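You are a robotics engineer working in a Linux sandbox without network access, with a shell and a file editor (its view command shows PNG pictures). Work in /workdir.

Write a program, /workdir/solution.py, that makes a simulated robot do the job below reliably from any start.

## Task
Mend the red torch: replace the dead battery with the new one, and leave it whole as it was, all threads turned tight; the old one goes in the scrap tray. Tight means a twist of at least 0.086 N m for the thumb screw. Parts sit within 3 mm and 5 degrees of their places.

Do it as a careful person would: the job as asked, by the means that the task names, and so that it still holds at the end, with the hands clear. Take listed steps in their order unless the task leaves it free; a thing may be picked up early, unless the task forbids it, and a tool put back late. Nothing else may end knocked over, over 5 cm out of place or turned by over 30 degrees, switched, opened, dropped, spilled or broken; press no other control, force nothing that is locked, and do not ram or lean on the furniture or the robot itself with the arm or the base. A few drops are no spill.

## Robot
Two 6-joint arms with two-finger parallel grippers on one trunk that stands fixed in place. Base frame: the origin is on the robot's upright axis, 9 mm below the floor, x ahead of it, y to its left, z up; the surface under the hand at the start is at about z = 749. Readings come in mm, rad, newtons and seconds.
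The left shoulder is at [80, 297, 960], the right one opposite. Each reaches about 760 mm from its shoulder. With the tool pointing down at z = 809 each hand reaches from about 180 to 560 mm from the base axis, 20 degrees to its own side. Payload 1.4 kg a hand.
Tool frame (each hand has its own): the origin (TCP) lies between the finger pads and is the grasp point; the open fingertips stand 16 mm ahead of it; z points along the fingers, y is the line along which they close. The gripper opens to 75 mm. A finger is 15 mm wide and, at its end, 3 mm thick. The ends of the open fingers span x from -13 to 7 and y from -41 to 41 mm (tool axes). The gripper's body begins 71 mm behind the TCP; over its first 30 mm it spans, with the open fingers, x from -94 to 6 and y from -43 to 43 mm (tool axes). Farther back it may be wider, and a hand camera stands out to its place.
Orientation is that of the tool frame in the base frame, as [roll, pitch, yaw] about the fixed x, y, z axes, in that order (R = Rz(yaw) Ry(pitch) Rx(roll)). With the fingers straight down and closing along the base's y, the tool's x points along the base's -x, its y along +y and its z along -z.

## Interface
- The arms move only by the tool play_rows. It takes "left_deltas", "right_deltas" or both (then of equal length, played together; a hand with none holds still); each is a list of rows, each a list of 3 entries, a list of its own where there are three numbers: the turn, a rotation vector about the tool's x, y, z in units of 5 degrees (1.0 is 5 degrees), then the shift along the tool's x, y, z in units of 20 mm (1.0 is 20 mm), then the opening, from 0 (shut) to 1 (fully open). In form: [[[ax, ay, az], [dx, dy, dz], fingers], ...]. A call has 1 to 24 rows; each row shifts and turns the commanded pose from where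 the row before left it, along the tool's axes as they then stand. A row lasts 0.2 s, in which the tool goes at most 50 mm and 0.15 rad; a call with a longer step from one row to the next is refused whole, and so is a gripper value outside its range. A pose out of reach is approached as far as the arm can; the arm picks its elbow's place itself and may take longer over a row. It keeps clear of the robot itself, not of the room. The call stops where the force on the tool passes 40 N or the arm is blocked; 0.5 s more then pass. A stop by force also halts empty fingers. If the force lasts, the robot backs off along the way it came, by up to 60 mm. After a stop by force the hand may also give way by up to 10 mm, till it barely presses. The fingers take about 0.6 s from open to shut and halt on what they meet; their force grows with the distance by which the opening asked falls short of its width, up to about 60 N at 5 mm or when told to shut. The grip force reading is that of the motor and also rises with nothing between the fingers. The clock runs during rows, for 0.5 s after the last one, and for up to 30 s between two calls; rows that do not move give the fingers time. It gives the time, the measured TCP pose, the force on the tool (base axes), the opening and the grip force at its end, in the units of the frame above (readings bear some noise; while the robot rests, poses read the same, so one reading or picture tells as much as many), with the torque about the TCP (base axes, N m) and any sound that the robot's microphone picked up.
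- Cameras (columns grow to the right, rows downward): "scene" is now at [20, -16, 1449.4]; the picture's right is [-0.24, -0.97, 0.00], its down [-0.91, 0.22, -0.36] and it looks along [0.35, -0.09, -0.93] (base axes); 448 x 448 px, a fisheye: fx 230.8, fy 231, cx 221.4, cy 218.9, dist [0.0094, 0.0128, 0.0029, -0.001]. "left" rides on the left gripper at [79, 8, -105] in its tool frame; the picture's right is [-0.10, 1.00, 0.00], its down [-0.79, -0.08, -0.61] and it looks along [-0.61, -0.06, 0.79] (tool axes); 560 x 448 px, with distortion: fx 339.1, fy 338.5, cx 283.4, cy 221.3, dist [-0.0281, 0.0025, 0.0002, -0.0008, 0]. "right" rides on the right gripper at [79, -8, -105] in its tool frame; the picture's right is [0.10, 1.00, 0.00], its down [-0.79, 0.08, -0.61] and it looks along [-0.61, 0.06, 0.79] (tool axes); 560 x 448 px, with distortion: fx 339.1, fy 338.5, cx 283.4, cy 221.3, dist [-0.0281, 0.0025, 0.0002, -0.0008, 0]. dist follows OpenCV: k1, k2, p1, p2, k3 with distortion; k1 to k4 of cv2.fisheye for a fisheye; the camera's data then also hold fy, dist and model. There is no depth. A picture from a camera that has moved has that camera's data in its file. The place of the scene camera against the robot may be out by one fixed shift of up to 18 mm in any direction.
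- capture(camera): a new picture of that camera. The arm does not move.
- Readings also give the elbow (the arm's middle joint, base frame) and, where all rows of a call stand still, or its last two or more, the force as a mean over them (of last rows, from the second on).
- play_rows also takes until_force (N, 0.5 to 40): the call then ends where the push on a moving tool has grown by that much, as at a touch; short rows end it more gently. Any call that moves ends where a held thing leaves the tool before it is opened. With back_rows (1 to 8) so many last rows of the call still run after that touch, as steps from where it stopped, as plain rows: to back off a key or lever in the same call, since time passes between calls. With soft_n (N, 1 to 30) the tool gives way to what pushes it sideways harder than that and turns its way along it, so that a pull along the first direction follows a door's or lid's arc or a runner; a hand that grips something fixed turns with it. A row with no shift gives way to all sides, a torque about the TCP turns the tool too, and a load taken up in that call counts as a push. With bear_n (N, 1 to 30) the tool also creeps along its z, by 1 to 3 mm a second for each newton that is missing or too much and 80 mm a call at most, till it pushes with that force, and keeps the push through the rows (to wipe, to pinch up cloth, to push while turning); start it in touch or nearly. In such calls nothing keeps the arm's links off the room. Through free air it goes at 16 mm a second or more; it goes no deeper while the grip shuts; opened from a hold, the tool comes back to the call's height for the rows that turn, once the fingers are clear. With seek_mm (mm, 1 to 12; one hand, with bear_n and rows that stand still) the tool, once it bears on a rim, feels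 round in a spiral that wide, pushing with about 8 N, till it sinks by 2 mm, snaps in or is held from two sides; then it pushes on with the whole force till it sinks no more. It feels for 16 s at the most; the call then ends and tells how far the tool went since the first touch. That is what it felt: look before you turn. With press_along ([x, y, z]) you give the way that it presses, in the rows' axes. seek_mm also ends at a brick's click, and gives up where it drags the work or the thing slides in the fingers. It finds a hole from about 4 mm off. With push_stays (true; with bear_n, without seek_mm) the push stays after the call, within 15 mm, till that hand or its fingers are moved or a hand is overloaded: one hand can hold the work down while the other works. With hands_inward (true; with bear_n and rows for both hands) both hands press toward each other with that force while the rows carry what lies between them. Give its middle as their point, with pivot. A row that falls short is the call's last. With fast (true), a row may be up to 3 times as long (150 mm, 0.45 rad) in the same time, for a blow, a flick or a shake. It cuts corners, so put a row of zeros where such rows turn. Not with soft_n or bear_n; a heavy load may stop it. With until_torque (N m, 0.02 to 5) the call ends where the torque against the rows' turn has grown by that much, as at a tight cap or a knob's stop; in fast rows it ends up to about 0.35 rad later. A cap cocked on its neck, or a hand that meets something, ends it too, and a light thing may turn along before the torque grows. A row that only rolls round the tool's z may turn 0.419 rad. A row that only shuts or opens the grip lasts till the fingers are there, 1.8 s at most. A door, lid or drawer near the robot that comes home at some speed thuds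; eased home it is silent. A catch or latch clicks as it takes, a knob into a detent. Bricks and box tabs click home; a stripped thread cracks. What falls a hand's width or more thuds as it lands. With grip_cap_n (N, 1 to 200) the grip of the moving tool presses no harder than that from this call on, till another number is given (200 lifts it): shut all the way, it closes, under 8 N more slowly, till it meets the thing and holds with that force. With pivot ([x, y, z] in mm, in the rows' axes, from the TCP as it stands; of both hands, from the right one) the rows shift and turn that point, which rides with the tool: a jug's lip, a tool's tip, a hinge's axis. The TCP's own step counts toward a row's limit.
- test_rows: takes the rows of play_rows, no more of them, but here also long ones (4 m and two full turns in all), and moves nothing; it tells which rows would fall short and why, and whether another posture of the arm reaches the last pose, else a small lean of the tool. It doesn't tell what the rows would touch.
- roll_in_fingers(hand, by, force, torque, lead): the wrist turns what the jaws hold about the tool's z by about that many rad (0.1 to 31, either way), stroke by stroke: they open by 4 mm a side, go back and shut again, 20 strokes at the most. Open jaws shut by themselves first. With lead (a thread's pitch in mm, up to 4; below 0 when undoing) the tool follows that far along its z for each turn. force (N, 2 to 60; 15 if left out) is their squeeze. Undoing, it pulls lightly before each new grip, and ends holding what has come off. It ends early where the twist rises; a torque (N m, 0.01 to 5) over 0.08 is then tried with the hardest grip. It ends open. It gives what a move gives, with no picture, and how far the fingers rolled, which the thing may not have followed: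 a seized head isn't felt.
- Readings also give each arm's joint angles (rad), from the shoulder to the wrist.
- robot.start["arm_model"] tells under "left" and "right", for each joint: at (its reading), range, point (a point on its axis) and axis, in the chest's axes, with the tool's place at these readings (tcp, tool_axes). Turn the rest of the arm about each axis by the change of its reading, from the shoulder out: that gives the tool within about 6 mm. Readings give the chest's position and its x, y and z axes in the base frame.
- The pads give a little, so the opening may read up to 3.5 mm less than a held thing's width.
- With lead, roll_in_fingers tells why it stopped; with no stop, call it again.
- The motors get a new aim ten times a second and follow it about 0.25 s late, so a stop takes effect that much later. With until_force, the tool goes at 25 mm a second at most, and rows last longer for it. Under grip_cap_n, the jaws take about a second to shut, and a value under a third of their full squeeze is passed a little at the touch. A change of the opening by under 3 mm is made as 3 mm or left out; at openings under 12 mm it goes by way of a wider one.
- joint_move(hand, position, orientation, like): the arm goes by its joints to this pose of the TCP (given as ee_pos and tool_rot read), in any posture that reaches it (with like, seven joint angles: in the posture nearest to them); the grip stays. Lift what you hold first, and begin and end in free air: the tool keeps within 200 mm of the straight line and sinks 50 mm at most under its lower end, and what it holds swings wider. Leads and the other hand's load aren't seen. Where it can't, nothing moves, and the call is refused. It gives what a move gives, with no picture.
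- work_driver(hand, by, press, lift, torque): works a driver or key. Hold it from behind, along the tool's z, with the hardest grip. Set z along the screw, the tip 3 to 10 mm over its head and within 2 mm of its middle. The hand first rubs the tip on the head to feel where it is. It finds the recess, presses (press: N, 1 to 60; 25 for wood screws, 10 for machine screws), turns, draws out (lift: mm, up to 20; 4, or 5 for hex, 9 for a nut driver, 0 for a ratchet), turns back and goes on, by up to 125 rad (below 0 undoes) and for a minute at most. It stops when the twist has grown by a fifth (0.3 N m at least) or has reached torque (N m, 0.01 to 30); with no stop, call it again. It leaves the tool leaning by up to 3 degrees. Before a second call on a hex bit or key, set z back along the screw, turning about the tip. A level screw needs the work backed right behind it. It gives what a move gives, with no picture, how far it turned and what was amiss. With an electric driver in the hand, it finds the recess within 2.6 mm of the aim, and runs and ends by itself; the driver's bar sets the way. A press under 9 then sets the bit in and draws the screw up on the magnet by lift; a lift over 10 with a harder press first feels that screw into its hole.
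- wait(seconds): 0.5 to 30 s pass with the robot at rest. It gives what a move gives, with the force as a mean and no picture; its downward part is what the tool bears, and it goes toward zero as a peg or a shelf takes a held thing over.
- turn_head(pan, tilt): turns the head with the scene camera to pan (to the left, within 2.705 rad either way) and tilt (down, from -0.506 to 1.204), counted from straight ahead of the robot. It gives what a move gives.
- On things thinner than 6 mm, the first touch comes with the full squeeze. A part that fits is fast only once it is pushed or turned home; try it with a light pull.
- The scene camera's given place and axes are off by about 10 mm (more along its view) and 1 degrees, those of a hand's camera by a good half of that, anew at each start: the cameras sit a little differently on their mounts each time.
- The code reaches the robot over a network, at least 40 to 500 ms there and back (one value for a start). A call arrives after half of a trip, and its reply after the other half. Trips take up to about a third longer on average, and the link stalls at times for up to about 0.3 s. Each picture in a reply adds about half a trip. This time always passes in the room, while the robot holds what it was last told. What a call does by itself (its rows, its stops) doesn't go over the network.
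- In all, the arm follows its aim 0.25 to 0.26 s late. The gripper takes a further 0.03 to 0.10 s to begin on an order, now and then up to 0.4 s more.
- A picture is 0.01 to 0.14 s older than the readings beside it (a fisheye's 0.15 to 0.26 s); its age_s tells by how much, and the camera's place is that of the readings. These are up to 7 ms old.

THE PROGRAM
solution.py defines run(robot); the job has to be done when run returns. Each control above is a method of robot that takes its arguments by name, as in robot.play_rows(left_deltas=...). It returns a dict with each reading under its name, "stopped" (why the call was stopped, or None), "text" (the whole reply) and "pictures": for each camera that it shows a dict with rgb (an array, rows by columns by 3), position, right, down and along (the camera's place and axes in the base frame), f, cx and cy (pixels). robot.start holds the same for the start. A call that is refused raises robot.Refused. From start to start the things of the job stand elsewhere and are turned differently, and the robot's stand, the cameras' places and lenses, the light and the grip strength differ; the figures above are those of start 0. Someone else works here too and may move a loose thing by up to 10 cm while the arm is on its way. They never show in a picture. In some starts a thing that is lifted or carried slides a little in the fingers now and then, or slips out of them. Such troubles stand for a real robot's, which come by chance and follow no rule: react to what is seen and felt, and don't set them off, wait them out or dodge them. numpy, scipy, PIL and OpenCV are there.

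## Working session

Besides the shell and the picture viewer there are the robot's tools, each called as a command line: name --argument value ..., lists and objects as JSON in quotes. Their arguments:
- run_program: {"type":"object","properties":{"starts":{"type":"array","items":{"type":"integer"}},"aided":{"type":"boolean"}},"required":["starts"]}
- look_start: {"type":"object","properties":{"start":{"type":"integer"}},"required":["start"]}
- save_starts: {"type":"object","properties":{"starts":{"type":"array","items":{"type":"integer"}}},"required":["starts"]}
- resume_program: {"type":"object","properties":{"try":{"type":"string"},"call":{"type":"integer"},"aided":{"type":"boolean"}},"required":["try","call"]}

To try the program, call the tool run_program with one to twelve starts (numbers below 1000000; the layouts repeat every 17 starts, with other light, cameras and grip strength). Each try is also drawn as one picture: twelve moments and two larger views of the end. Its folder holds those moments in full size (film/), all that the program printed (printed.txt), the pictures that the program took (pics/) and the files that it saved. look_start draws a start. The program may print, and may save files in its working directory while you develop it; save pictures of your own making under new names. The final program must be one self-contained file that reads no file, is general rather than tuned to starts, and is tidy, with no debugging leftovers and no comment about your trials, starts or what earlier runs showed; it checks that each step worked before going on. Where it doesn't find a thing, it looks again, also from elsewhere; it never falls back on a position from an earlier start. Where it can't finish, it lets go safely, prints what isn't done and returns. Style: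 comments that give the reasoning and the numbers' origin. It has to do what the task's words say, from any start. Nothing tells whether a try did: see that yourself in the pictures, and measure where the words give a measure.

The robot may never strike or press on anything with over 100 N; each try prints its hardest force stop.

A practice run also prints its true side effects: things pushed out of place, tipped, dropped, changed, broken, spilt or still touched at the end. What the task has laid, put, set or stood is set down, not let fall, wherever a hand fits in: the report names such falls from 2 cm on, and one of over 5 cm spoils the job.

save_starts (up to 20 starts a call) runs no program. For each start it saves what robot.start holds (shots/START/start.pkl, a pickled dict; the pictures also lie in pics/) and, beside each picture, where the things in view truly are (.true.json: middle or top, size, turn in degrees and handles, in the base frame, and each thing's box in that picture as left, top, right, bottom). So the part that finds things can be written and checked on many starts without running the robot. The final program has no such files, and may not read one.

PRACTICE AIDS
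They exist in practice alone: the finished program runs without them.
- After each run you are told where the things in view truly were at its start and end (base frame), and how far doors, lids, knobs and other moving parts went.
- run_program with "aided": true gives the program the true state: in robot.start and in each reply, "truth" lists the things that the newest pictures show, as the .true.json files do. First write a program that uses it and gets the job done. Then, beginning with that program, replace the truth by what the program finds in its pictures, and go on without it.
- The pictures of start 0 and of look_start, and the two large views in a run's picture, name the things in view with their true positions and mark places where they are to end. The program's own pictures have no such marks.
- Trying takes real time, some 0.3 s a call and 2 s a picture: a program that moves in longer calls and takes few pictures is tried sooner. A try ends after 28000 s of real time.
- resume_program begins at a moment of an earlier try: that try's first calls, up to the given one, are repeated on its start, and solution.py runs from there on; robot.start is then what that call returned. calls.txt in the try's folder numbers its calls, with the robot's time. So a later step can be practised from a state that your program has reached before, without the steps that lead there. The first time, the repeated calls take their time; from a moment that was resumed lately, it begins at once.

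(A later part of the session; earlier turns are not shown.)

View /workdir/dev/m.png

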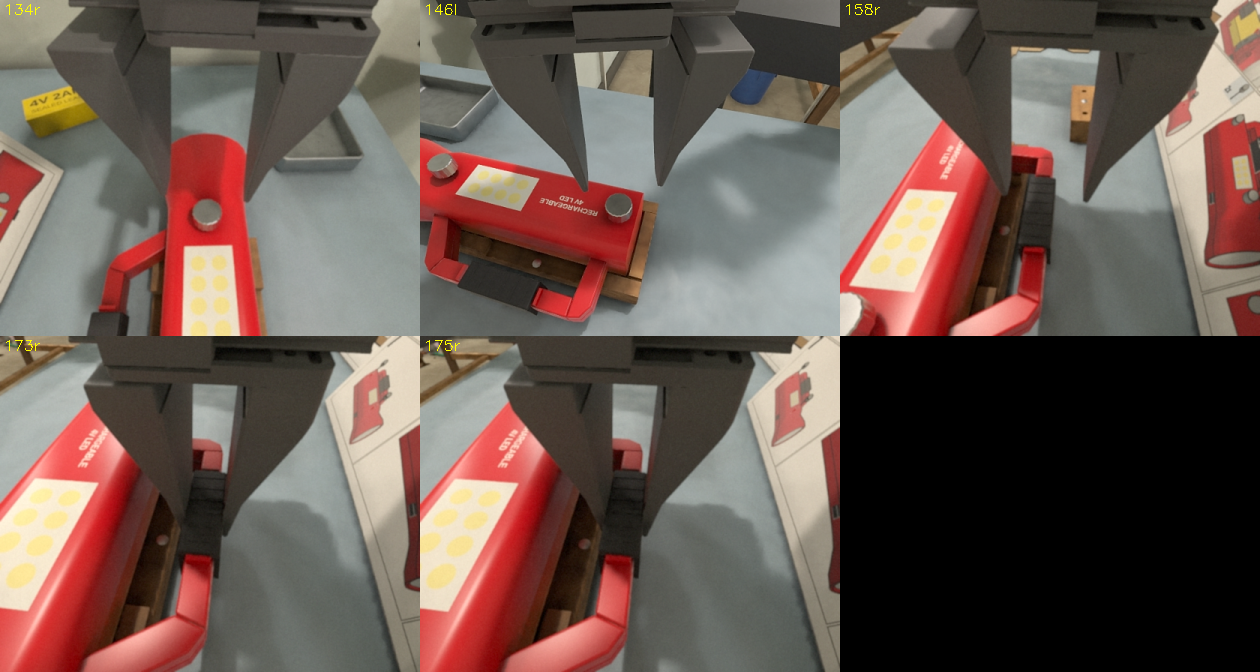

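```bash
cd /workdir && wc -l src/*.py dev/*.py && cat src/10_geometry.py src/15_kinematics.py src/20_shapes.py
```

```text
    98 src/10_geometry.py
    66 src/15_kinematics.py
   102 src/20_shapes.py
   141 src/25_models.py
   297 src/30_pictures.py
   166 src/40_belief.py
   210 src/50_arms.py
   156 src/55_seeing.py
   105 src/60_planning.py
    86 src/70_handling.py
    74 src/80_screws.py
    93 src/85_opening.py
   113 dev/ba.py
    14 dev/build.py
    29 dev/cal.py
    21 dev/cal2.py
    29 dev/cal3.py
    14 dev/cmdchk.py
    21 dev/creep.py
    13 dev/det.py
    22 dev/f0.py
    42 dev/fit_grip.py
    43 dev/fit_in.py
    20 dev/fit_torch.py
    23 dev/fit_tray.py
    15 dev/grid.py
    14 dev/hand.py
     9 dev/hand2.py
    77 dev/hooks.py
    32 dev/kin0.py
     7 dev/kin1.py
    40 dev/kin2.py
    15 dev/lag.py
    42 dev/lib.py
    38 dev/lib0.py
    72 dev/lib1.py
    15 dev/list.py
    38 dev/models.py
    17 dev/mont.py
    24 dev/ortho.py
    21 dev/ov0.py
    13 dev/pics.py
    14 dev/reach.py
    17 dev/stiff.py
    12 dev/t.py
     7 dev/txt.py
    13 dev/x.py
    50 dev/x0.py
    13 dev/x_cal.py
    15 dev/x_open.py
  2628 total
import functools
import itertools
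from typing import NamedTuple

import cv2
import numpy as np
from scipy.spatial import ConvexHull
from scipy.spatial.transform import Rotation

# ---------------------------------------------------------------------------------------------
# Poses are 4 x 4 matrices, lengths are mm, angles are degrees unless a name says otherwise.
# ---------------------------------------------------------------------------------------------

DEG = np.pi / 180
UP = np.array([0.0, 0.0, 1.0])


def shift(x=0.0, y=0.0, z=0.0):
    T = np.eye(4)
    T[:3, 3] = x, y, z
    return T


def turn(axis, degrees):
    i, j = {"x": (1, 2), "y": (2, 0), "z": (0, 1)}[axis]
    T = np.eye(4)
    T[i, i] = T[j, j] = np.cos(degrees * DEG)
    T[j, i] = np.sin(degrees * DEG)
    T[i, j] = -T[j, i]
    return T


def inv(T):
    out = np.eye(4)
    out[:3, :3] = T[:3, :3].T
    out[:3, 3] = -T[:3, :3].T @ T[:3, 3]
    return out


def from_vector(v):
    """The pose of six numbers: a shift in mm and a rotation vector in degrees."""
    T = shift(*v[:3])
    T[:3, :3] = cv2.Rodrigues(np.asarray(v[3:6], float) * DEG)[0]
    return T


def to_vector(T):
    return np.r_[T[:3, 3], Rotation.from_matrix(T[:3, :3]).as_rotvec() / DEG]


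def apply(T, points):
    return np.asarray(points, float) @ T[:3, :3].T + T[:3, 3]


def between(A, B, share):
    """A pose on the straight way from A to B."""
    T = A @ from_vector(np.r_[0, 0, 0, to_vector(inv(A) @ B)[3:] * share])
    T[:3, 3] += (B[:3, 3] - A[:3, 3]) * share
    return T


def line(A, B, mm, degrees):
    """The straight way from A to B in steps no longer than given."""
    v = to_vector(inv(A) @ B)
    n = int(max(norm(v[:3]) / mm, norm(v[3:]) / degrees)) + 1
    return [between(A, B, (k + 1) / n) for k in range(n)]


def raised(T, height):
    return shift(0, 0, height) @ T


def bearing(v):
    return np.arctan2(v[1], v[0]) / DEG


def yaw_of(T):
    return bearing(T[:, 0])


def lean_of(T):
    return np.arccos(np.clip(T[2, 2], -1, 1)) / DEG


def wrap(degrees):
    return (degrees + 180) % 360 - 180


def norm(v):
    return np.linalg.norm(v, axis=-1)


def unit(v):
    return v / (norm(v)[..., None] + 1e-12)


def ramp(v, zero, one):
    return np.clip((v - zero) / (one - zero), 0, 1)
# ---------------------------------------------------------------------------------------------
# Arm kinematics. Link lengths and joint ranges are those of robot.start["arm_model"].
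# ---------------------------------------------------------------------------------------------

SIDE = {"left": 1, "right": -1}
WRIST = np.array([-44.0, 0.0, -166.33])  # where the last two axes meet, in the tool frame
UPPER_ARM, FOREARM, FOREARM_BEND = 264.0, np.hypot(245, 60), np.arctan2(60, 245) / DEG
JOINT_LOW = np.array([-148, -88, FOREARM_BEND + 3, -88, 2, -118])
JOINT_HIGH = np.array([173, 118, 150, 88, 178, 118])  # the elbow stops before the hand meets the shoulder
STIFFNESS = np.array([80, 80, 80, 10, 10, 10]) * DEG  # N m per degree, measured under known loads
FRICTION = np.array([0.1, 0.27, 0.15, 0.12, 0.16, 0.17])  # degrees by which a joint stops short
FULL_OPENING = 75.0
TIP = 16.0  # the fingertips stand this far ahead of the TCP


def shoulder(hand):
    return np.array([60.0, 300.0 * SIDE[hand], 960.0])


def pointing(yaw, pitch=0.0, roll=0.0):
    """The tool pointing down, its camera looking toward 'yaw', the fingers swung that way by 'pitch'."""
    return turn("z", yaw) @ turn("y", -pitch) @ turn("x", roll) @ turn("y", 180)


def forward(hand, q):
    """The tool pose at joint angles q, and a point on each joint's axis and its direction."""
    s = SIDE[hand]
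    chain = ((shoulder(hand), "z", -s, 0), ((20, 0, 0), "y", 1, 0), ((0, 0, UPPER_ARM), "y", 1, 90),
             ((245, 0, 60), "y", 1, 90), ((0, 0, -74), "x", s, 90), ((0, 0, 0), "z", s, 0))
    T, points, axes = np.eye(4), [], []
    for (link, axis, sign, zero), angle in zip(chain, q):
        T = T @ shift(*link) @ turn(axis, sign * (angle - zero))
        points.append(T[:3, 3])
        axes.append(sign * T[:3, "xyz".index(axis)])
    return T @ shift(*WRIST) @ turn("y", 180), np.array(points), np.array(axes)


def inverse(hand, T, least_bend=0.0):
    """Joint angles for one tool pose or many, and the mm by which the arm could stretch further.
    Where that is below 0, the angles bring the wrist as near as it gets."""
    s, R = SIDE[hand], T[..., :3, :3]
    x, y, z = np.moveaxis(R @ WRIST + T[..., :3, 3] - shoulder(hand), -1, 0)
    azimuth = np.arctan2(y, x)
    cos, sin = np.cos(azimuth)[..., None], np.sin(azimuth)[..., None]
    ahead, aside = cos * R[..., 0, :] + sin * R[..., 1, :], cos * R[..., 1, :] - sin * R[..., 0, :]
    pitch = np.arctan2(-ahead[..., 2], -R[..., 2, 2])
    swing, roll = np.arcsin(np.clip(aside[..., 2], -1, 1)), np.arctan2(-aside[..., 0], aside[..., 1])
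    out, up = np.hypot(x, y) - 20 + 74 * np.sin(pitch), z + 74 * np.cos(pitch)
    c = (out ** 2 + up ** 2 - UPPER_ARM ** 2 - FOREARM ** 2) / (2 * UPPER_ARM * FOREARM)
    bend = np.arccos(np.clip(c, -1, np.cos(least_bend * DEG)))
    q1 = (np.arctan2(out, up) - np.arctan2(FOREARM * np.sin(bend), UPPER_ARM + FOREARM * np.cos(bend))) / DEG
    q2 = bend / DEG + FOREARM_BEND
    q = [-s * azimuth / DEG, q1, q2, pitch / DEG + 180 - q1 - q2, 90 + s * swing / DEG, s * roll / DEG]
    return np.stack(q, -1), (UPPER_ARM + FOREARM) * np.cos(least_bend * DEG / 2) - np.hypot(out, up)


def jacobian(hand, q):
    """The TCP's shift and turn for one degree of each joint."""
    T, points, axes = forward(hand, q)
    return np.c_[np.cross(axes, T[:3, 3] - points) * DEG, axes].T


def torques(hand, q, point):
    """The joints' torques in N m for each newton that acts on a point of the tool."""
    T, points, axes = forward(hand, q)
    return np.cross(axes, apply(T, point) - points) / 1000
# ---------------------------------------------------------------------------------------------
# Shapes: every thing is a union of coloured convex solids, so its outline can be predicted
# for any camera and fitted to the edges of a picture.
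# ---------------------------------------------------------------------------------------------

ANY, RED, DARK, PALE, METAL, YELLOW, WOOD, SHADE, UNSURE = range(9)


class Solid:
    """The convex hull of some points. 'outline' and 'creases' weigh its two kinds of edge in a
    fit; with both at 0 it only hides what lies behind it."""

    def __init__(self, points, colour, outline=1.0, creases=0.0):
        self.points = np.asarray(points, float)
        self.colour, self.outline, self.creases = colour, outline, creases


def box(xs, ys, zs, *style):
    return Solid(list(itertools.product(xs, ys, zs)), *style)


def ring(radius, corners=24):
    a = (np.arange(corners) + 0.5) * 2 * np.pi / corners
    # The corners stand out a little, so that the polygon straddles the circle.
    return radius * (1 + (np.pi / corners) ** 2 / 3) * np.c_[np.cos(a), np.sin(a)]


def post(x, y, radius, zs, *style, corners=24):
    return Solid([(x + u, y + v, z) for z in zs for u, v in ring(radius, corners)], *style)


def prism(outline, zs, *style):
    return Solid([(x, y, z) for z in zs for x, y in outline], *style)


class Shape:
    def __init__(self, solids):
        self.solids = solids
        self.points = np.vstack([s.points for s in solids])
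        planes, edges, self.first = [], [], []
        point_count = 0
        for k, solid in enumerate(solids):
            hull = ConvexHull(solid.points)
            # The hull comes in triangles; those in one plane make one face.
            equations = hull.equations * [1, 1, 1, 0.01]
            same = norm(equations[:, None] - equations[None]) < 1e-4
            kept, face = np.unique(same.argmax(1), return_inverse=True)
            face = face + len(planes)
            self.first.append(len(planes))
            planes.extend(hull.equations[kept])
            for a, (corners, neighbours) in enumerate(zip(hull.simplices, hull.neighbors)):
                for c, b in enumerate(neighbours):
                    if face[a] < face[b]:
                        edges.append((*(np.delete(corners, c) + point_count), face[a], face[b], k))
            point_count += len(solid.points)
        self.planes, self.edges = np.array(planes), np.array(edges)
        self.first.append(len(planes))
        self.colour, self.outline, self.creases = (
            np.array([getattr(s, key) for s in solids]) for key in ("colour", "outline", "creases"))
        self.middle = np.array([(s.points.min(0) + s.points.max(0)) / 2 for s in solids])
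        self.radius = np.array([norm(s.points - m).max() for s, m in zip(solids, self.middle)])
        # Points about 10 mm apart on its edges, for keeping it clear of other things.
        ends = self.points[self.edges[:, :2]]
        skin = np.vstack([np.linspace(a, b, int(norm(a - b) / 10) + 2) for a, b in ends])
        self.skin = skin[np.unique(np.floor(skin / 7), axis=0, return_index=True)[1]]

    def gap(self, points):
        """The distance to the nearest of the points: 40 at most, less near corners, below 0 inside."""
        outside = np.maximum(self.points.min(0) - points, points - self.points.max(0)).max(1)
        heights = points[outside < 40] @ self.planes[:, :3].T + self.planes[:, 3]
        return np.maximum.reduceat(heights, self.first[:-1], axis=1).min(initial=40)

    def cast(self, origin, rays):
        """Distance, colour and face normal where each unit ray first meets the shape."""
        distance = np.full(len(rays), np.inf)
        colour = np.full(len(rays), ANY)
        normal = np.zeros((len(rays), 3))
        to_middle = self.middle - origin
        near = norm(to_middle) ** 2 - (rays @ to_middle.T) ** 2 < self.radius ** 2
        for k in np.flatnonzero(near.any(0)):
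            which = np.flatnonzero(near[:, k])
            planes = self.planes[self.first[k]:self.first[k + 1]]
            slope = rays[which] @ planes[:, :3].T + 1e-12
            t = -(planes[:, :3] @ origin + planes[:, 3]) / slope
            entries = np.where(slope < 0, t, -np.inf)
            enter, leave = entries.max(1), np.where(slope > 0, t, np.inf).min(1)
            hit = (enter < leave) & (enter > 0) & (enter < distance[which])
            distance[which[hit]], colour[which[hit]] = enter[hit], self.colour[k]
            normal[which[hit]] = planes[entries[hit].argmax(1), :3]
        return distance, colour, normal


def cast(scene, rays):
    """Shape.cast for a list of (shape, its pose in the camera frame)."""
    distance = np.full(len(rays), np.inf)
    colour = np.full(len(rays), ANY)
    normal = np.zeros((len(rays), 3))
    for shape, T in scene:
        d, c, n = shape.cast(inv(T)[:3, 3], rays @ T[:3, :3])
        nearer = d < distance
        distance[nearer], colour[nearer], normal[nearer] = d[nearer], c[nearer], n[nearer] @ T[:3, :3].T
    return distance, colour, normal
```

```bash
cd /workdir && cat src/25_models.py src/30_pictures.py
```

```text
# ---------------------------------------------------------------------------------------------
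# The gripper and the things of the job. Dimensions were measured from many-view pictures.
# ---------------------------------------------------------------------------------------------

BOTH = np.array([-1.0, 1.0])


def camera_mount(hand):
    """The stated place of a hand camera in its tool frame."""
    s = SIDE[hand]
    right, along = unit(np.array([-0.0978 * s, 0.9952, 0])), unit(np.array([-0.6091, -0.0598 * s, 0.7908]))
    T = shift(79.26, 7.03, -103.7) if hand == "left" else shift(79.62, -7.62, -104.95)
    T[:3, :3] = Rotation.from_matrix(np.c_[right, np.cross(along, right), along]).as_matrix()
    return T


def finger(with_rack):
    """One finger, its pad at y = 0 and its back toward +y. One of the two carries a rack on
    the camera's side."""
    kink = [(5.8, 0.33, -9.4), (-33.2, 0.9, -16.1), (-33.2, 5.9, -16.1), (6.87, 7.03, -12.4)]
    tip = [(x, y + t, z) for x, y, z in ((5.8, 0, 16), (-4.95, 0, 16), (-15.3, -0.2, 4)) for t in (0, 2.78)]
    back = [(6.7, 22.73, -50.1), (4.7, 24.43, -60.7)] if with_rack else [(6.8, 24.62, -54.3), (6.9, 24.54, -62.4)]
    out = [Solid(tip + kink, DARK), Solid(kink + back + [(5.8, 1, -61), (-75, 3.5, -63), (-75, 23.5, -63)], DARK)]
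    if with_rack:
        out += [box((1.57, 7.95), (-33, 22), (-64.82, -72), DARK), box((-20, 9), (-36.5, 26), (-66, -80), UNSURE, 0)]
    return out


@functools.lru_cache(maxsize=None)
def gripper(hand, opening, with_edges):
    solids = [box((-94, 0.18), 42.6 * BOTH, (-71.03, -110), DARK)]
    for s in (1, -1):
        solids += [Solid((f.points + [0, opening / 2 + 0.41, 0]) * [1, s, 1], f.colour, f.outline)
                   for f in finger(s == SIDE[hand])]
    if not with_edges:
        solids = [Solid(f.points + 0.5 * np.sign(f.points - f.points.mean(0)), UNSURE, 0) for f in solids]
    return Shape(solids)


@functools.lru_cache(maxsize=None)
def hand_points(hand, opening):
    """Points on the whole hand, from the fingertips to the wrist, for keeping it clear of things."""
    points = []
    for z in (16, 10, 4, -4, -12, -22, -34, -44, -52, -65):
        back, thickness = np.interp(z, (-52, -35, -16, 16), (-94, -55, -33, -5)), np.interp(z, (-50, -12, 4), (24, 7, 3))
        points += [(x, s * (opening / 2 + y), z) for x in np.linspace(back, 6, int(2 - back / 25))
                   for y in (0, thickness) for s in BOTH]
    points += itertools.product(np.linspace(-94, 6, 5), np.linspace(-43, 43, 4), (-71, -95))
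    points += [(u - 44, v, z) for u, v in ring(30, 8) for z in (-130, -165, -200)]
    points += [(x, 0, -120) for x in (5, 30, 55)]  # the camera's rod, then its housing
    return np.vstack([points, apply(camera_mount(hand), box(11 * BOTH, 11 * BOTH, (-30, -4), DARK).points)])


# Middle and radius of balls round wrist, camera, gripper and fingers. They keep ahead of the
# robot's chest (base frame) and short of the wall at the bench's end (cradle's frame).
HAND_BALLS = np.array([(*WRIST, 62), (85, 0, -125, 36), (-50, 0, -80, 58), (0, 0, -10, 50)])
CHEST_X, WALL_X = 148, 352
HAND_ROOM = Shape([box((-110, 110), 70 * BOTH, (-280, 20), DARK)])  # in the tool frame

# The torch's frame lies in the plane where its two halves meet, on its axis and half way along
# it: x toward the lens, y toward the handle, z up.
SPLIT = 39.9  # the height of that plane over the table


def arch(x, half_width, height, corner):
    a = np.linspace(0, np.pi / 2, 7)
    return [(x, s * (half_width - corner + corner * np.cos(t)), height - corner + corner * np.sin(t))
            for s in BOTH for t in a] + [(x, s * half_width, 0) for s in BOTH]


def half_case():
    arches = [arch(-114, 27.9, 27.7, 11.7), arch(49.6, 27.9, 27.7, 11.7), arch(66.4, 31.1, 31.1, 31.1),
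              arch(98.5, 38.6, 38.6, 38.6), arch(113.5, 38.8, 38.8, 38.8)]
    handle = ([(-100.5, 24), (-88.2, 24), (-86.1, 56), (-88.1, 67.6), (-98.5, 62.5)],
              [(-88.1, 56), (18.2, 56), (18.2, 67.6), (-88.1, 67.6)],
              [(33.3, 24), (48.7, 24), (24.3, 64.5), (18.2, 67.6), (13.8, 56)])
    return ([Solid(a + b, RED) for a, b in zip(arches, arches[1:])]
            + [prism(outline, (1.5, 9.2), RED) for outline in handle])


def battery_shape(colour, *extra):
    return Shape([box((-45.6, 33), 21.8 * BOTH, (0, 28.5), colour, 1, 1), box((33, 45.6), 21.8 * BOTH, (0, 28.5), DARK),
                  *extra])


COVER = Shape(half_case() + [box((-32.3, 24.3), 15.2 * BOTH, (26.7, 27.8), PALE)]  # the window
              + [box(-36 + s * np.array([26.5, 29]), (56, 68), (0, 13), RED, 0) for s in BOTH])
BODY = Shape([Solid(s.points * [1, 1, -1], RED) for s in half_case()] + [
    box((16, 36), (-30, -20), (-12, -3), UNSURE, 0),  # the switch
    Solid([(x, u, v) for x, r in ((60, 17), (80, 29), (100, 36), (114, 37)) for u, v in ring(r, 12)],
          UNSURE, 0),  # the reflector mirrors whatever is near
    box((-95.3, -81), 14 * BOTH, (-1, 12.5), RED, 0),  # the keeper's pillar and its two cheeks
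    box((-95.3, -81), (11.5, 14), (12, 16.5), UNSURE, 0), box((-95.3, -81), (-11.5, -14), (12, 16.5), UNSURE, 0),
    box((14.3, 26.9), 21.2 * BOTH, (-1, 12.4), RED, 1, 1),  # the bulkhead with its white + and -
    box((17.1, 24.3), (16.3, 18.4), (12, 12.6), PALE), box((19.6, 21.7), (13.8, 21), (12, 12.6), PALE),
    box((17.3, 23.9), (-16.3, -13), (12, 12.6), PALE)])
CRADLE = Shape([box((-125.9, 44), 40.7 * BOTH, (0, 15.9), WOOD, 1, 1),
                box((-125.9, -114.4), 29.5 * BOTH, (15.9, 28.9), WOOD, 1, 1)]
               + [box(xs, (29.5 * s, 40.7 * s), (15.9, 28.9), WOOD, 1, 1)
                  for s in BOTH for xs in ((-125.9, -83.8), (5.9, 44))])
SCREW = Shape([post(0, 0, 8.85, (36, 45), METAL, 1, 0.5), post(0, 0, 2, (0, 36), METAL, corners=12)])
CLIP = Shape([box(25.85 * BOTH, 8.85 * BOTH, (0, 21), DARK, 1, 0.5)])
LAMP = Shape([box(26.5 * BOTH, 17 * BOTH, (0, 8.2), PALE, 1, 1)]
             + [post(20.5, 10 * s, 2.13, (7, 8.3), SHADE, 2, corners=16) for s in BOTH])
KEEPER = Shape([box(18.1 * BOTH, 11 * BOTH, (0, 9.2), DARK, 1, 0.5), post(-11.3, 0, 2.8, (8, 9.3), UNSURE, 0, corners=12)])
BATTERY = battery_shape(YELLOW)
DEAD_BATTERY = battery_shape(DARK, box((26, 47), (0, 23), (24, 31), UNSURE, 0))  # a crust on one terminal
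TRAY = Shape([prism([(u + 59 * np.sign(u), v + 36.5 * np.sign(v)) for u, v in ring(7, 16)], (0, 24.6), METAL, 1, 1)])


def placed(shape, T):
    return [Solid(apply(T, s.points), s.colour, s.outline, s.creases) for s in shape.solids]


SCREWS = {"front screw": shift(40, 0, -4.7), "rear screw": shift(-102, 0, -4.7)}  # their tips when tight
CLIP_SEAT = shift(-36, 62, -8)
WHOLE_TORCH = Shape(CRADLE.solids + [solid for shape, T in ((BODY, shift()), (COVER, shift()), (CLIP, CLIP_SEAT),
                                                           *((SCREW, T) for T in SCREWS.values()))
                                     for solid in placed(shape, shift(0, 0, SPLIT) @ T)])


class Part(NamedTuple):
    """A part's frame lies in the middle of its foot. The jaws close along its y."""
    shape: Shape
    seat: np.ndarray  # its place in the torch's frame
    width: float
    weight: float  # N
    squeeze: float  # N
    grip: tuple  # x and z of the fingertips, chosen so that they clear the torch at the seat
    parking: tuple  # about where it waits on the bench
    offsets: tuple = (0,)  # how far short of 'grip' a stretched arm may take it


BATTERY_SEAT = shift(-34.2, 0, -17.1)
PARTS = {
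    "cover": Part(COVER, shift(), 55.8, 2.5, 30, (0, 5), (-180, -150)),
    "lamp": Part(LAMP, shift(-0.2, 0, 12.7), 33.8, 0.2, 30, (8, 2.5), (-195, 30)),
    "keeper": Part(KEEPER, shift(-77.6, 0, 13.2), 21.6, 0.1, 40, (5, 2.5), (-195, -30)),
    "dead battery": Part(DEAD_BATTERY, BATTERY_SEAT, 43.6, 3.5, 50, (0, 19), (30, -140), (0, 12, 24, 33)),
    "new battery": Part(BATTERY, BATTERY_SEAT, 43.6, 3.5, 50, (0, 19), (30, -140), (0, 12, 24, 33)),
}
# ---------------------------------------------------------------------------------------------
# Pictures and their edges
# ---------------------------------------------------------------------------------------------

class Picture:
    """A hand camera's picture with its lens, and for each pixel how well it fits each model colour."""

    def __init__(self, data, hand):
        self.camera = hand + " camera"
        self.focal = np.array([data["f"], data.get("fy", data["f"])])
        self.centre = np.array([data["cx"], data["cy"]])
        self.dist = np.asarray(data.get("dist", np.zeros(5)), float)
        rgb = np.asarray(data["rgb"], np.float32)
        self.size = np.array(rgb.shape[1::-1])
        # The neutral grey gripper always fills the middle of the bottom rows.
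        grey = np.median(rgb[-10:, 200:360].reshape(-1, 3), axis=0) + 4
        self.rgb = cv2.GaussianBlur(np.float32(rgb * np.clip(grey.mean() / grey, 0.75, 1.35)), (0, 0), 0.6)
        self.fits = self.colour_fits(self.rgb)

    @staticmethod
    def colour_fits(rgb):
        """Chroma is judged apart from brightness, since the arms shade the work. Typical
        (redness, yellowness): red case (0.55, 0), wood (0.14, 0.14), battery (0.07, 0.35)."""
        r, g, b = np.moveaxis(rgb, -1, 0)
        total = r + g + b + 30
        redness, yellowness = (r - g) / total, (g - b) / total
        neutral = ramp(redness, 0.3, 0.12) * ramp(yellowness, 0.15, 0.07)
        fits = np.ones((UNSURE + 1,) + r.shape, np.float32)
        fits[RED] = ramp(redness - np.maximum(yellowness, 0), 0.1, 0.28)
        fits[DARK] = neutral * ramp(total, 480, 300)
        fits[PALE] = ramp(redness, 0.25, 0.1) * ramp(yellowness, 0.25, 0.12) * ramp(total, 170, 320)
        fits[METAL] = ramp(redness, 0.4, 0.15) * ramp(yellowness, 0.14, 0.07)
        fits[YELLOW] = ramp(yellowness - 0.5 * np.abs(redness), 0.11, 0.19)
        fits[WOOD] = (ramp(yellowness, 0.04, 0.09) * ramp(redness, 0.03, 0.08)
                      * (1 - fits[RED]) * (1 - fits[YELLOW]))
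        return fits

    def project(self, X):
        xy = X[..., :2] / np.maximum(X[..., 2:], 1e-3)
        r2 = np.minimum((xy ** 2).sum(-1, keepdims=True), 3)  # the polynomial only holds inside the picture
        k, tangential = self.dist, self.dist[[3, 2]]
        radial = np.polyval([k[4], k[1], k[0], 1], r2) + 2 * (np.clip(xy, -2, 2) @ tangential)[..., None]
        return (xy * radial + r2 * tangential) * self.focal + self.centre

    def rays(self, pixels):
        xy = ((np.asarray(pixels, float) - self.centre) / self.focal).reshape(-1, 1, 2)
        xy = cv2.undistortPoints(xy, np.eye(3), self.dist)[:, 0] if len(xy) else np.zeros((0, 2))
        return unit(np.c_[xy, np.ones(len(xy))])

    def shows(self, pixels, margin=4):
        return ((pixels > margin) & (pixels < self.size - 1 - margin)).all(-1)

    def sample(self, pixels):
        return cv2.remap(self.rgb, pixels.astype(np.float32), None, cv2.INTER_LINEAR,
                         borderMode=cv2.BORDER_REPLICATE)


def edge_fit(inner, outer, rgb_in, rgb_out, fit_in, fit_out, inner_outside):
    """How well two colours on either side of an edge agree with the model's, from 0 to 1."""
    light_in, light_out = rgb_in.max(-1) + 8, rgb_out.max(-1) + 8
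    contrast = ramp(norm(rgb_in - rgb_out) / (light_in + light_out), 0.02, 0.22)
    darker = np.isin(inner, (DARK, SHADE)).astype(int) - np.isin(outer, (DARK, SHADE))
    polarity = np.where(darker == 0, 1, ramp(darker * np.log(light_out / light_in), -0.1, 0.15))
    # Against an unknown background a strong colour must at least end at the edge.
    ends = np.where((outer == ANY) & np.isin(inner, (RED, YELLOW, WOOD)), 1 - 0.9 * inner_outside, 1)
    return contrast * polarity * ends * (0.05 + 0.95 * fit_in) * (0.15 + 0.85 * fit_out)


class Edges:
    """Points along the edges of one shape that a picture should show, and the picture's edges
    near each of them. 'scene' holds all that may hide them, the shape itself included."""

    SIDE = 2.5  # px from an edge to where its blur has died out

    def __init__(self, picture, shape, T, scene, spacing=4.0):
        self.picture = picture
        i, j, face_a, face_b, solid = shape.edges.T
        facing = shape.planes[:, :3] @ inv(T)[:3, 3] + shape.planes[:, 3] > 0
        sharp = (shape.planes[face_a, :3] * shape.planes[face_b, :3]).sum(1) < 0.75
        weight = np.where(facing[face_a] != facing[face_b], shape.outline[solid],
                          shape.creases[solid] * (facing[face_a] & sharp))
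        corners = apply(T, shape.points)
        weight = weight * (corners[i, 2] > 15) * (corners[j, 2] > 15)
        length = np.minimum(norm(picture.project(corners[i]) - picture.project(corners[j])), 900)
        ends = np.cumsum(length * (weight > 0))
        along = np.arange(spacing / 2, ends[-1], spacing)
        e = np.searchsorted(ends, along)
        share = ((ends[e] - along) / length[e])[:, None]
        points = shape.points[i[e]] * share + shape.points[j[e]] * (1 - share)
        X = apply(T, points)
        pixels = picture.project(X)
        tangent = unit(picture.project(X + 0.1 * unit(corners[j[e]] - corners[i[e]])) - pixels)
        across = np.c_[-tangent[:, 1], tangent[:, 0]]
        outward = (shape.planes[face_a[e], :3] + shape.planes[face_b[e], :3]) @ T[:3, :3].T
        across *= np.where(((picture.project(X + 0.1 * outward) - pixels) * across).sum(1) < 0, -1, 1)[:, None]
        keep = np.flatnonzero(picture.shows(pixels))

        # Four rays across each edge tell whether it is hidden and what lies on its two sides.
        steps = np.array([-self.SIDE, -0.3, 0.3, self.SIDE])[:, None, None]
        rays = picture.rays((pixels[keep] + steps * across[keep]).reshape(-1, 2))
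        distance, colour, normal = (a.reshape(4, len(keep), *a.shape[1:]) for a in cast(scene, rays))
        own = norm(X[keep])
        same_face = (normal[1] * normal[2]).sum(1) > 0.75
        slack = 1 + 0.002 * own / (np.abs((normal[1:3] * unit(X[keep])).sum(-1)) + 0.01)
        good = ((distance[1:3] > own - slack).all(0) & (colour[1] == shape.colour[solid[e[keep]]])
                & (colour[0] == colour[1]) & (colour[2] == colour[3]) & (colour[2] != UNSURE)
                & ~((colour[1] == colour[2]) & same_face & (distance[2] < own + 6)))
        keep = keep[good]
        self.inner, self.outer = colour[1, good], colour[2, good]
        self.points, self.pixels, self.across = points[keep], pixels[keep], across[keep]
        # Between two faces of one colour an edge shows only by its shading.
        self.weight = weight[e[keep]] * np.where(self.inner == self.outer, 0.4, 1)
        self.source = i[e[keep]], j[e[keep]], share[keep]  #DEV

    def __len__(self):
        return len(self.points)

    def match(self, poses):
        """The mean agreement of the picture with these edges at each of many poses."""
        picture, out = self.picture, []
        for part in np.array_split(poses, 1 + len(poses) * len(self) // 200000):
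            pixels = picture.project(self.points @ part[:, :3, :3].transpose(0, 2, 1) + part[:, None, :3, 3])
            (u0, v0), (u1, v1) = (
                np.moveaxis(np.clip(np.rint(pixels + s * self.across), 0, picture.size - 1).astype(int), -1, 0)
                for s in (-self.SIDE, self.SIDE))
            fit = edge_fit(self.inner, self.outer, picture.rgb[v0, u0], picture.rgb[v1, u1],
                           picture.fits[self.inner, v0, u0], picture.fits[self.outer, v1, u1],
                           picture.fits[self.inner, v1, u1])
            out.append(fit @ self.weight / (self.weight.sum() + 1e-9))
        return np.concatenate(out)

    def search(self, reach):
        """Keeps the best four picture edges within 'reach' px of each point."""
        self.offsets = self.scores = np.zeros((len(self), 4))
        if not len(self):
            return self
        steps = np.arange(-reach - 3, reach + 3.1, 0.5)
        line = self.pixels[:, None] + steps[:, None] * self.across[:, None]
        tangent = (self.across[:, ::-1] * [1, -1])[:, None]
        rgb = sum(self.picture.sample(line + t * tangent) for t in (-1.2, 0, 1.2)) / 3
        slope = np.zeros(rgb.shape[:2])
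        slope[:, 2:-2] = norm(rgb[:, 4:] - rgb[:, :-4])
        fits, rows = Picture.colour_fits(rgb), np.arange(len(self))
        inner, outer = fits[self.inner, rows], fits[self.outer, rows]
        before, here, after = slope[:, 4:-6], slope[:, 5:-5], slope[:, 6:-4]
        score = edge_fit(self.inner[:, None], self.outer[:, None], rgb[:, :-10], rgb[:, 10:],
                         inner[:, :-10], outer[:, 10:], inner[:, 10:])
        # A real edge has most of its step within 2 px; a shadow's or a highlight's is softer.
        score *= ramp(here / (norm(rgb[:, 10:] - rgb[:, :-10]) + 1e-6), 0.38, 0.5)
        score *= (here > before) & (here >= after)
        peak = steps[5:-5] + 0.25 * np.clip((after - before) / (2 * here - before - after + 1e-9), -1, 1)
        best = np.argsort(-score * (1 - 0.5 * np.abs(steps[5:-5]) / reach), axis=1)[:, :4]
        self.offsets, self.scores = peak[rows[:, None], best], score[rows[:, None], best]
        return self

    def residuals(self, T, width):
        """For the shape at T: each point's distance in px from its likeliest picture edge, how
        far that edge is trusted, and how the distance changes with T @ from_vector(v)."""
        X = apply(T, self.points)
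        pixels = self.picture.project(X)
        misses = ((pixels - self.pixels) * self.across).sum(1)[:, None] - self.offsets
        trust = self.scores / (1 + (misses / width) ** 2) ** 2
        rows, best = np.arange(len(self)), trust.argmax(1)
        gradient = np.stack([((self.picture.project(X + 0.01 * axis) - pixels) * self.across).sum(1) * 100
                             for axis in T[:3, :3].T], axis=1)
        return misses[rows, best], trust[rows, best], np.c_[gradient, np.cross(self.points, gradient) * DEG]

    def agreement(self, T):
        """The share of the points that have a fitting picture edge within 1.2 px."""
        miss, trust, _ = self.residuals(T, 2.0)
        return float(self.weight @ ((np.abs(miss) < 1.2) & (trust > 0.12)) / (self.weight.sum() + 1e-9))


class Match:
    """The poses of some shapes that suit a picture best. They are searched in whitened
    coordinates z: 'root' @ z tells how far each shape lies from its expected pose."""

    MODEL_ERROR = np.eye(6) * 0.15 ** 2  # no number of edge points tells a pose better (mm, degrees)

    def __init__(self, picture, shapes, expected, root, others, z=None):
        self.picture, self.shapes, self.expected, self.others = picture, shapes, expected, others
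        self.roots = np.split(root, len(shapes))
        self.z, self.share = np.zeros(len(root)) if z is None else z, 0.0
        self.found = self.edges(4.0)
        self.count = sum(map(len, self.found))
        if self.count < 8:
            return
        if z is None:
            self.z = self.coarse_search(self.edges(max(2.0, self.count / 50)))
        for reach, widths in ((7, (5, 3, 2, 1.5)), (4, (1.5, 1, 1))):
            self.found = [e.search(reach) for e in self.edges(4.0 if self.count > 150 else 2.5)]
            for width in widths:
                self.refine(width)
        self.share = float(np.average([e.agreement(T) for e, T in zip(self.found, self.poses)],
                                      weights=[e.weight.sum() + 1e-9 for e in self.found]))

    @property
    def poses(self):
        return [T @ from_vector(L @ self.z) for T, L in zip(self.expected, self.roots)]

    def edges(self, spacing):
        own = list(zip(self.shapes, self.poses))
        return [Edges(self.picture, shape, T, own + self.others, spacing) for shape, T in own]

    def coarse_search(self, found):
        """Tries poses drawn from the prior, then ever closer round the best of them."""
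        parts = [(e, T, L) for e, T, L in zip(found, self.expected, self.roots) if len(e)]
        blur = max((np.percentile(norm(e.search(1).residuals(T, 1)[2] @ L), 80) for e, T, L in parts), default=0)
        if blur < 2:
            return self.z
        random, best, step = np.random.default_rng(0), self.z[None], 1.2
        total = sum(e.weight.sum() for e in found)
        draws = int(np.clip(30 * blur ** 2, 400, 4000))
        while step * blur > 0.8:
            tries = np.vstack([best, best[np.arange(draws) % len(best)] + step * random.normal(size=(draws, len(self.z)))])
            score = -0.003 * norm(tries) ** 2
            for e, T, L in parts:
                moves = np.tile(np.eye(4), (len(tries), 1, 1))
                moves[:, :3, 3] = tries @ L[:3].T
                moves[:, :3, :3] = Rotation.from_rotvec(tries @ L[3:].T * DEG).as_matrix()
                score = score + e.match(T @ moves) * e.weight.sum() / total
            best, step, draws = tries[np.argsort(-score)[:12]], step * 0.55, 500
        return best[0]

    def refine(self, width):
        """One Gauss-Newton step."""
        self.information, pull = np.eye(len(self.z)), self.z.copy()
        for e, T, L in zip(self.found, self.poses, self.roots):
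            miss, trust, slope = e.residuals(T, width)
            weighted = slope.T * trust * e.weight
            soften = np.linalg.inv(np.eye(6) + weighted @ slope @ self.MODEL_ERROR)
            self.information += L.T @ soften @ weighted @ slope @ L
            pull += L.T @ soften @ weighted @ miss
        self.z = self.z - np.linalg.solve(self.information, pull)

    def filling(self):
        """The share of the first shape's visible face that has its colour."""
        shape, T, picture = self.shapes[0], self.poses[0], self.picture
        corners = np.clip(picture.project(apply(T, shape.points)), 0, picture.size - 1)
        pixels = np.stack(np.meshgrid(*np.linspace(corners.min(0), corners.max(0), 24).T), -1).reshape(-1, 2).astype(int)
        rays = picture.rays(pixels)
        distance, colour, _ = cast([(shape, T)], rays)
        seen = distance < cast(self.others, rays)[0]
        return float(picture.fits[colour, pixels[:, 1], pixels[:, 0]][seen].sum() / (seen.sum() + 1))


def edge_field(rgb):
    """How strong an edge runs through each pixel, as the two parts of its doubled direction."""
    light = np.log(np.float32(rgb) + 10)
    gx, gy = (cv2.Sobel(light, -1, *order) / 8 for order in ((1, 0), (0, 1)))
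    xx, yy, xy = (gx * gx).sum(-1), (gy * gy).sum(-1), (gx * gy).sum(-1)
    return [cv2.GaussianBlur(part / (xx + yy + 0.07 ** 2), (0, 0), 0.8) for part in (xx - yy, 2 * xy)]


def likely_places(picture, view, shape, region, others, count):
    """Searches a plane for a shape that lies on it. The picture is warped to a top view and
    compared with the shape's top view at every turn. 'view' is the plane's frame in the camera's."""
    (x0, x1), (y0, y1) = region
    radius = norm(shape.points[:, :2]).max()
    step = np.clip(radius / 16, 2, 4)
    u = step * np.arange(-int(radius / step) - 5, int(radius / step) + 6)
    grid = np.stack(np.meshgrid(u, u, [-1e4]), -1).reshape(-1, 3)
    distance, colour, _ = (a.reshape(len(u), len(u), -1)[..., 0] for a in shape.cast(1e4 * UP, unit(grid)))
    inside = np.isfinite(distance)
    around = cv2.dilate(np.uint8(inside), np.ones((9, 9))) - inside
    main = np.bincount(colour[inside]).argmax()

    height = 1e4 - np.median(distance[inside & (cv2.dilate(around, np.ones((3, 3))) > 0)])
    ground = np.stack(np.meshgrid(np.arange(x0, x1, step), np.arange(y0, y1, step), [height]), -1)[:, :, 0]
    X = apply(view, ground)
    pixels = picture.project(X)
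    seen = picture.shows(pixels) & (X[..., 2] > 20)
    seen[seen] = cast(others, unit(X[seen]))[0] > norm(X[seen]) + 40
    top = picture.sample(pixels)
    fits = np.where(seen, Picture.colour_fits(top), np.float32(0.3))
    field = [part * cv2.erode(np.uint8(seen), np.ones((3, 3))) for part in edge_field(top)]

    def turned(mask, yaw):
        return cv2.warpAffine(np.float32(mask), cv2.getRotationMatrix2D((len(u) // 2,) * 2, -yaw, 1), mask.shape)

    def compared(image, kernel):
        return cv2.filter2D(image, -1, kernel, borderType=cv2.BORDER_CONSTANT)

    yaws = np.linspace(0, 360, 4 * int(radius / step / 1.5 + 1), endpoint=False)
    scores = np.zeros((len(yaws),) + seen.shape, np.float32)
    for score, yaw in zip(scores, yaws):
        for c in np.unique(colour[inside]):
            score += compared(fits[c], turned((colour == c) / inside.sum() - (c == main) * around / around.sum() / 2, yaw))
        outline = edge_field(100 * turned(inside, yaw)[..., None].repeat(3, -1) + 50)
        score += sum(map(compared, field, outline)) / np.hypot(*outline).sum()
    places = []
    for _ in range(count):
        k, row, column = np.unravel_index(scores.argmax(), scores.shape)
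        places.append(shift(*ground[row, column, :2]) @ turn("z", yaws[k]))
        similar = np.abs(wrap(yaws - yaws[k])) < 35
        scores[similar] -= 9 * (norm(ground - ground[row, column]) < radius / 2)
    return places
```

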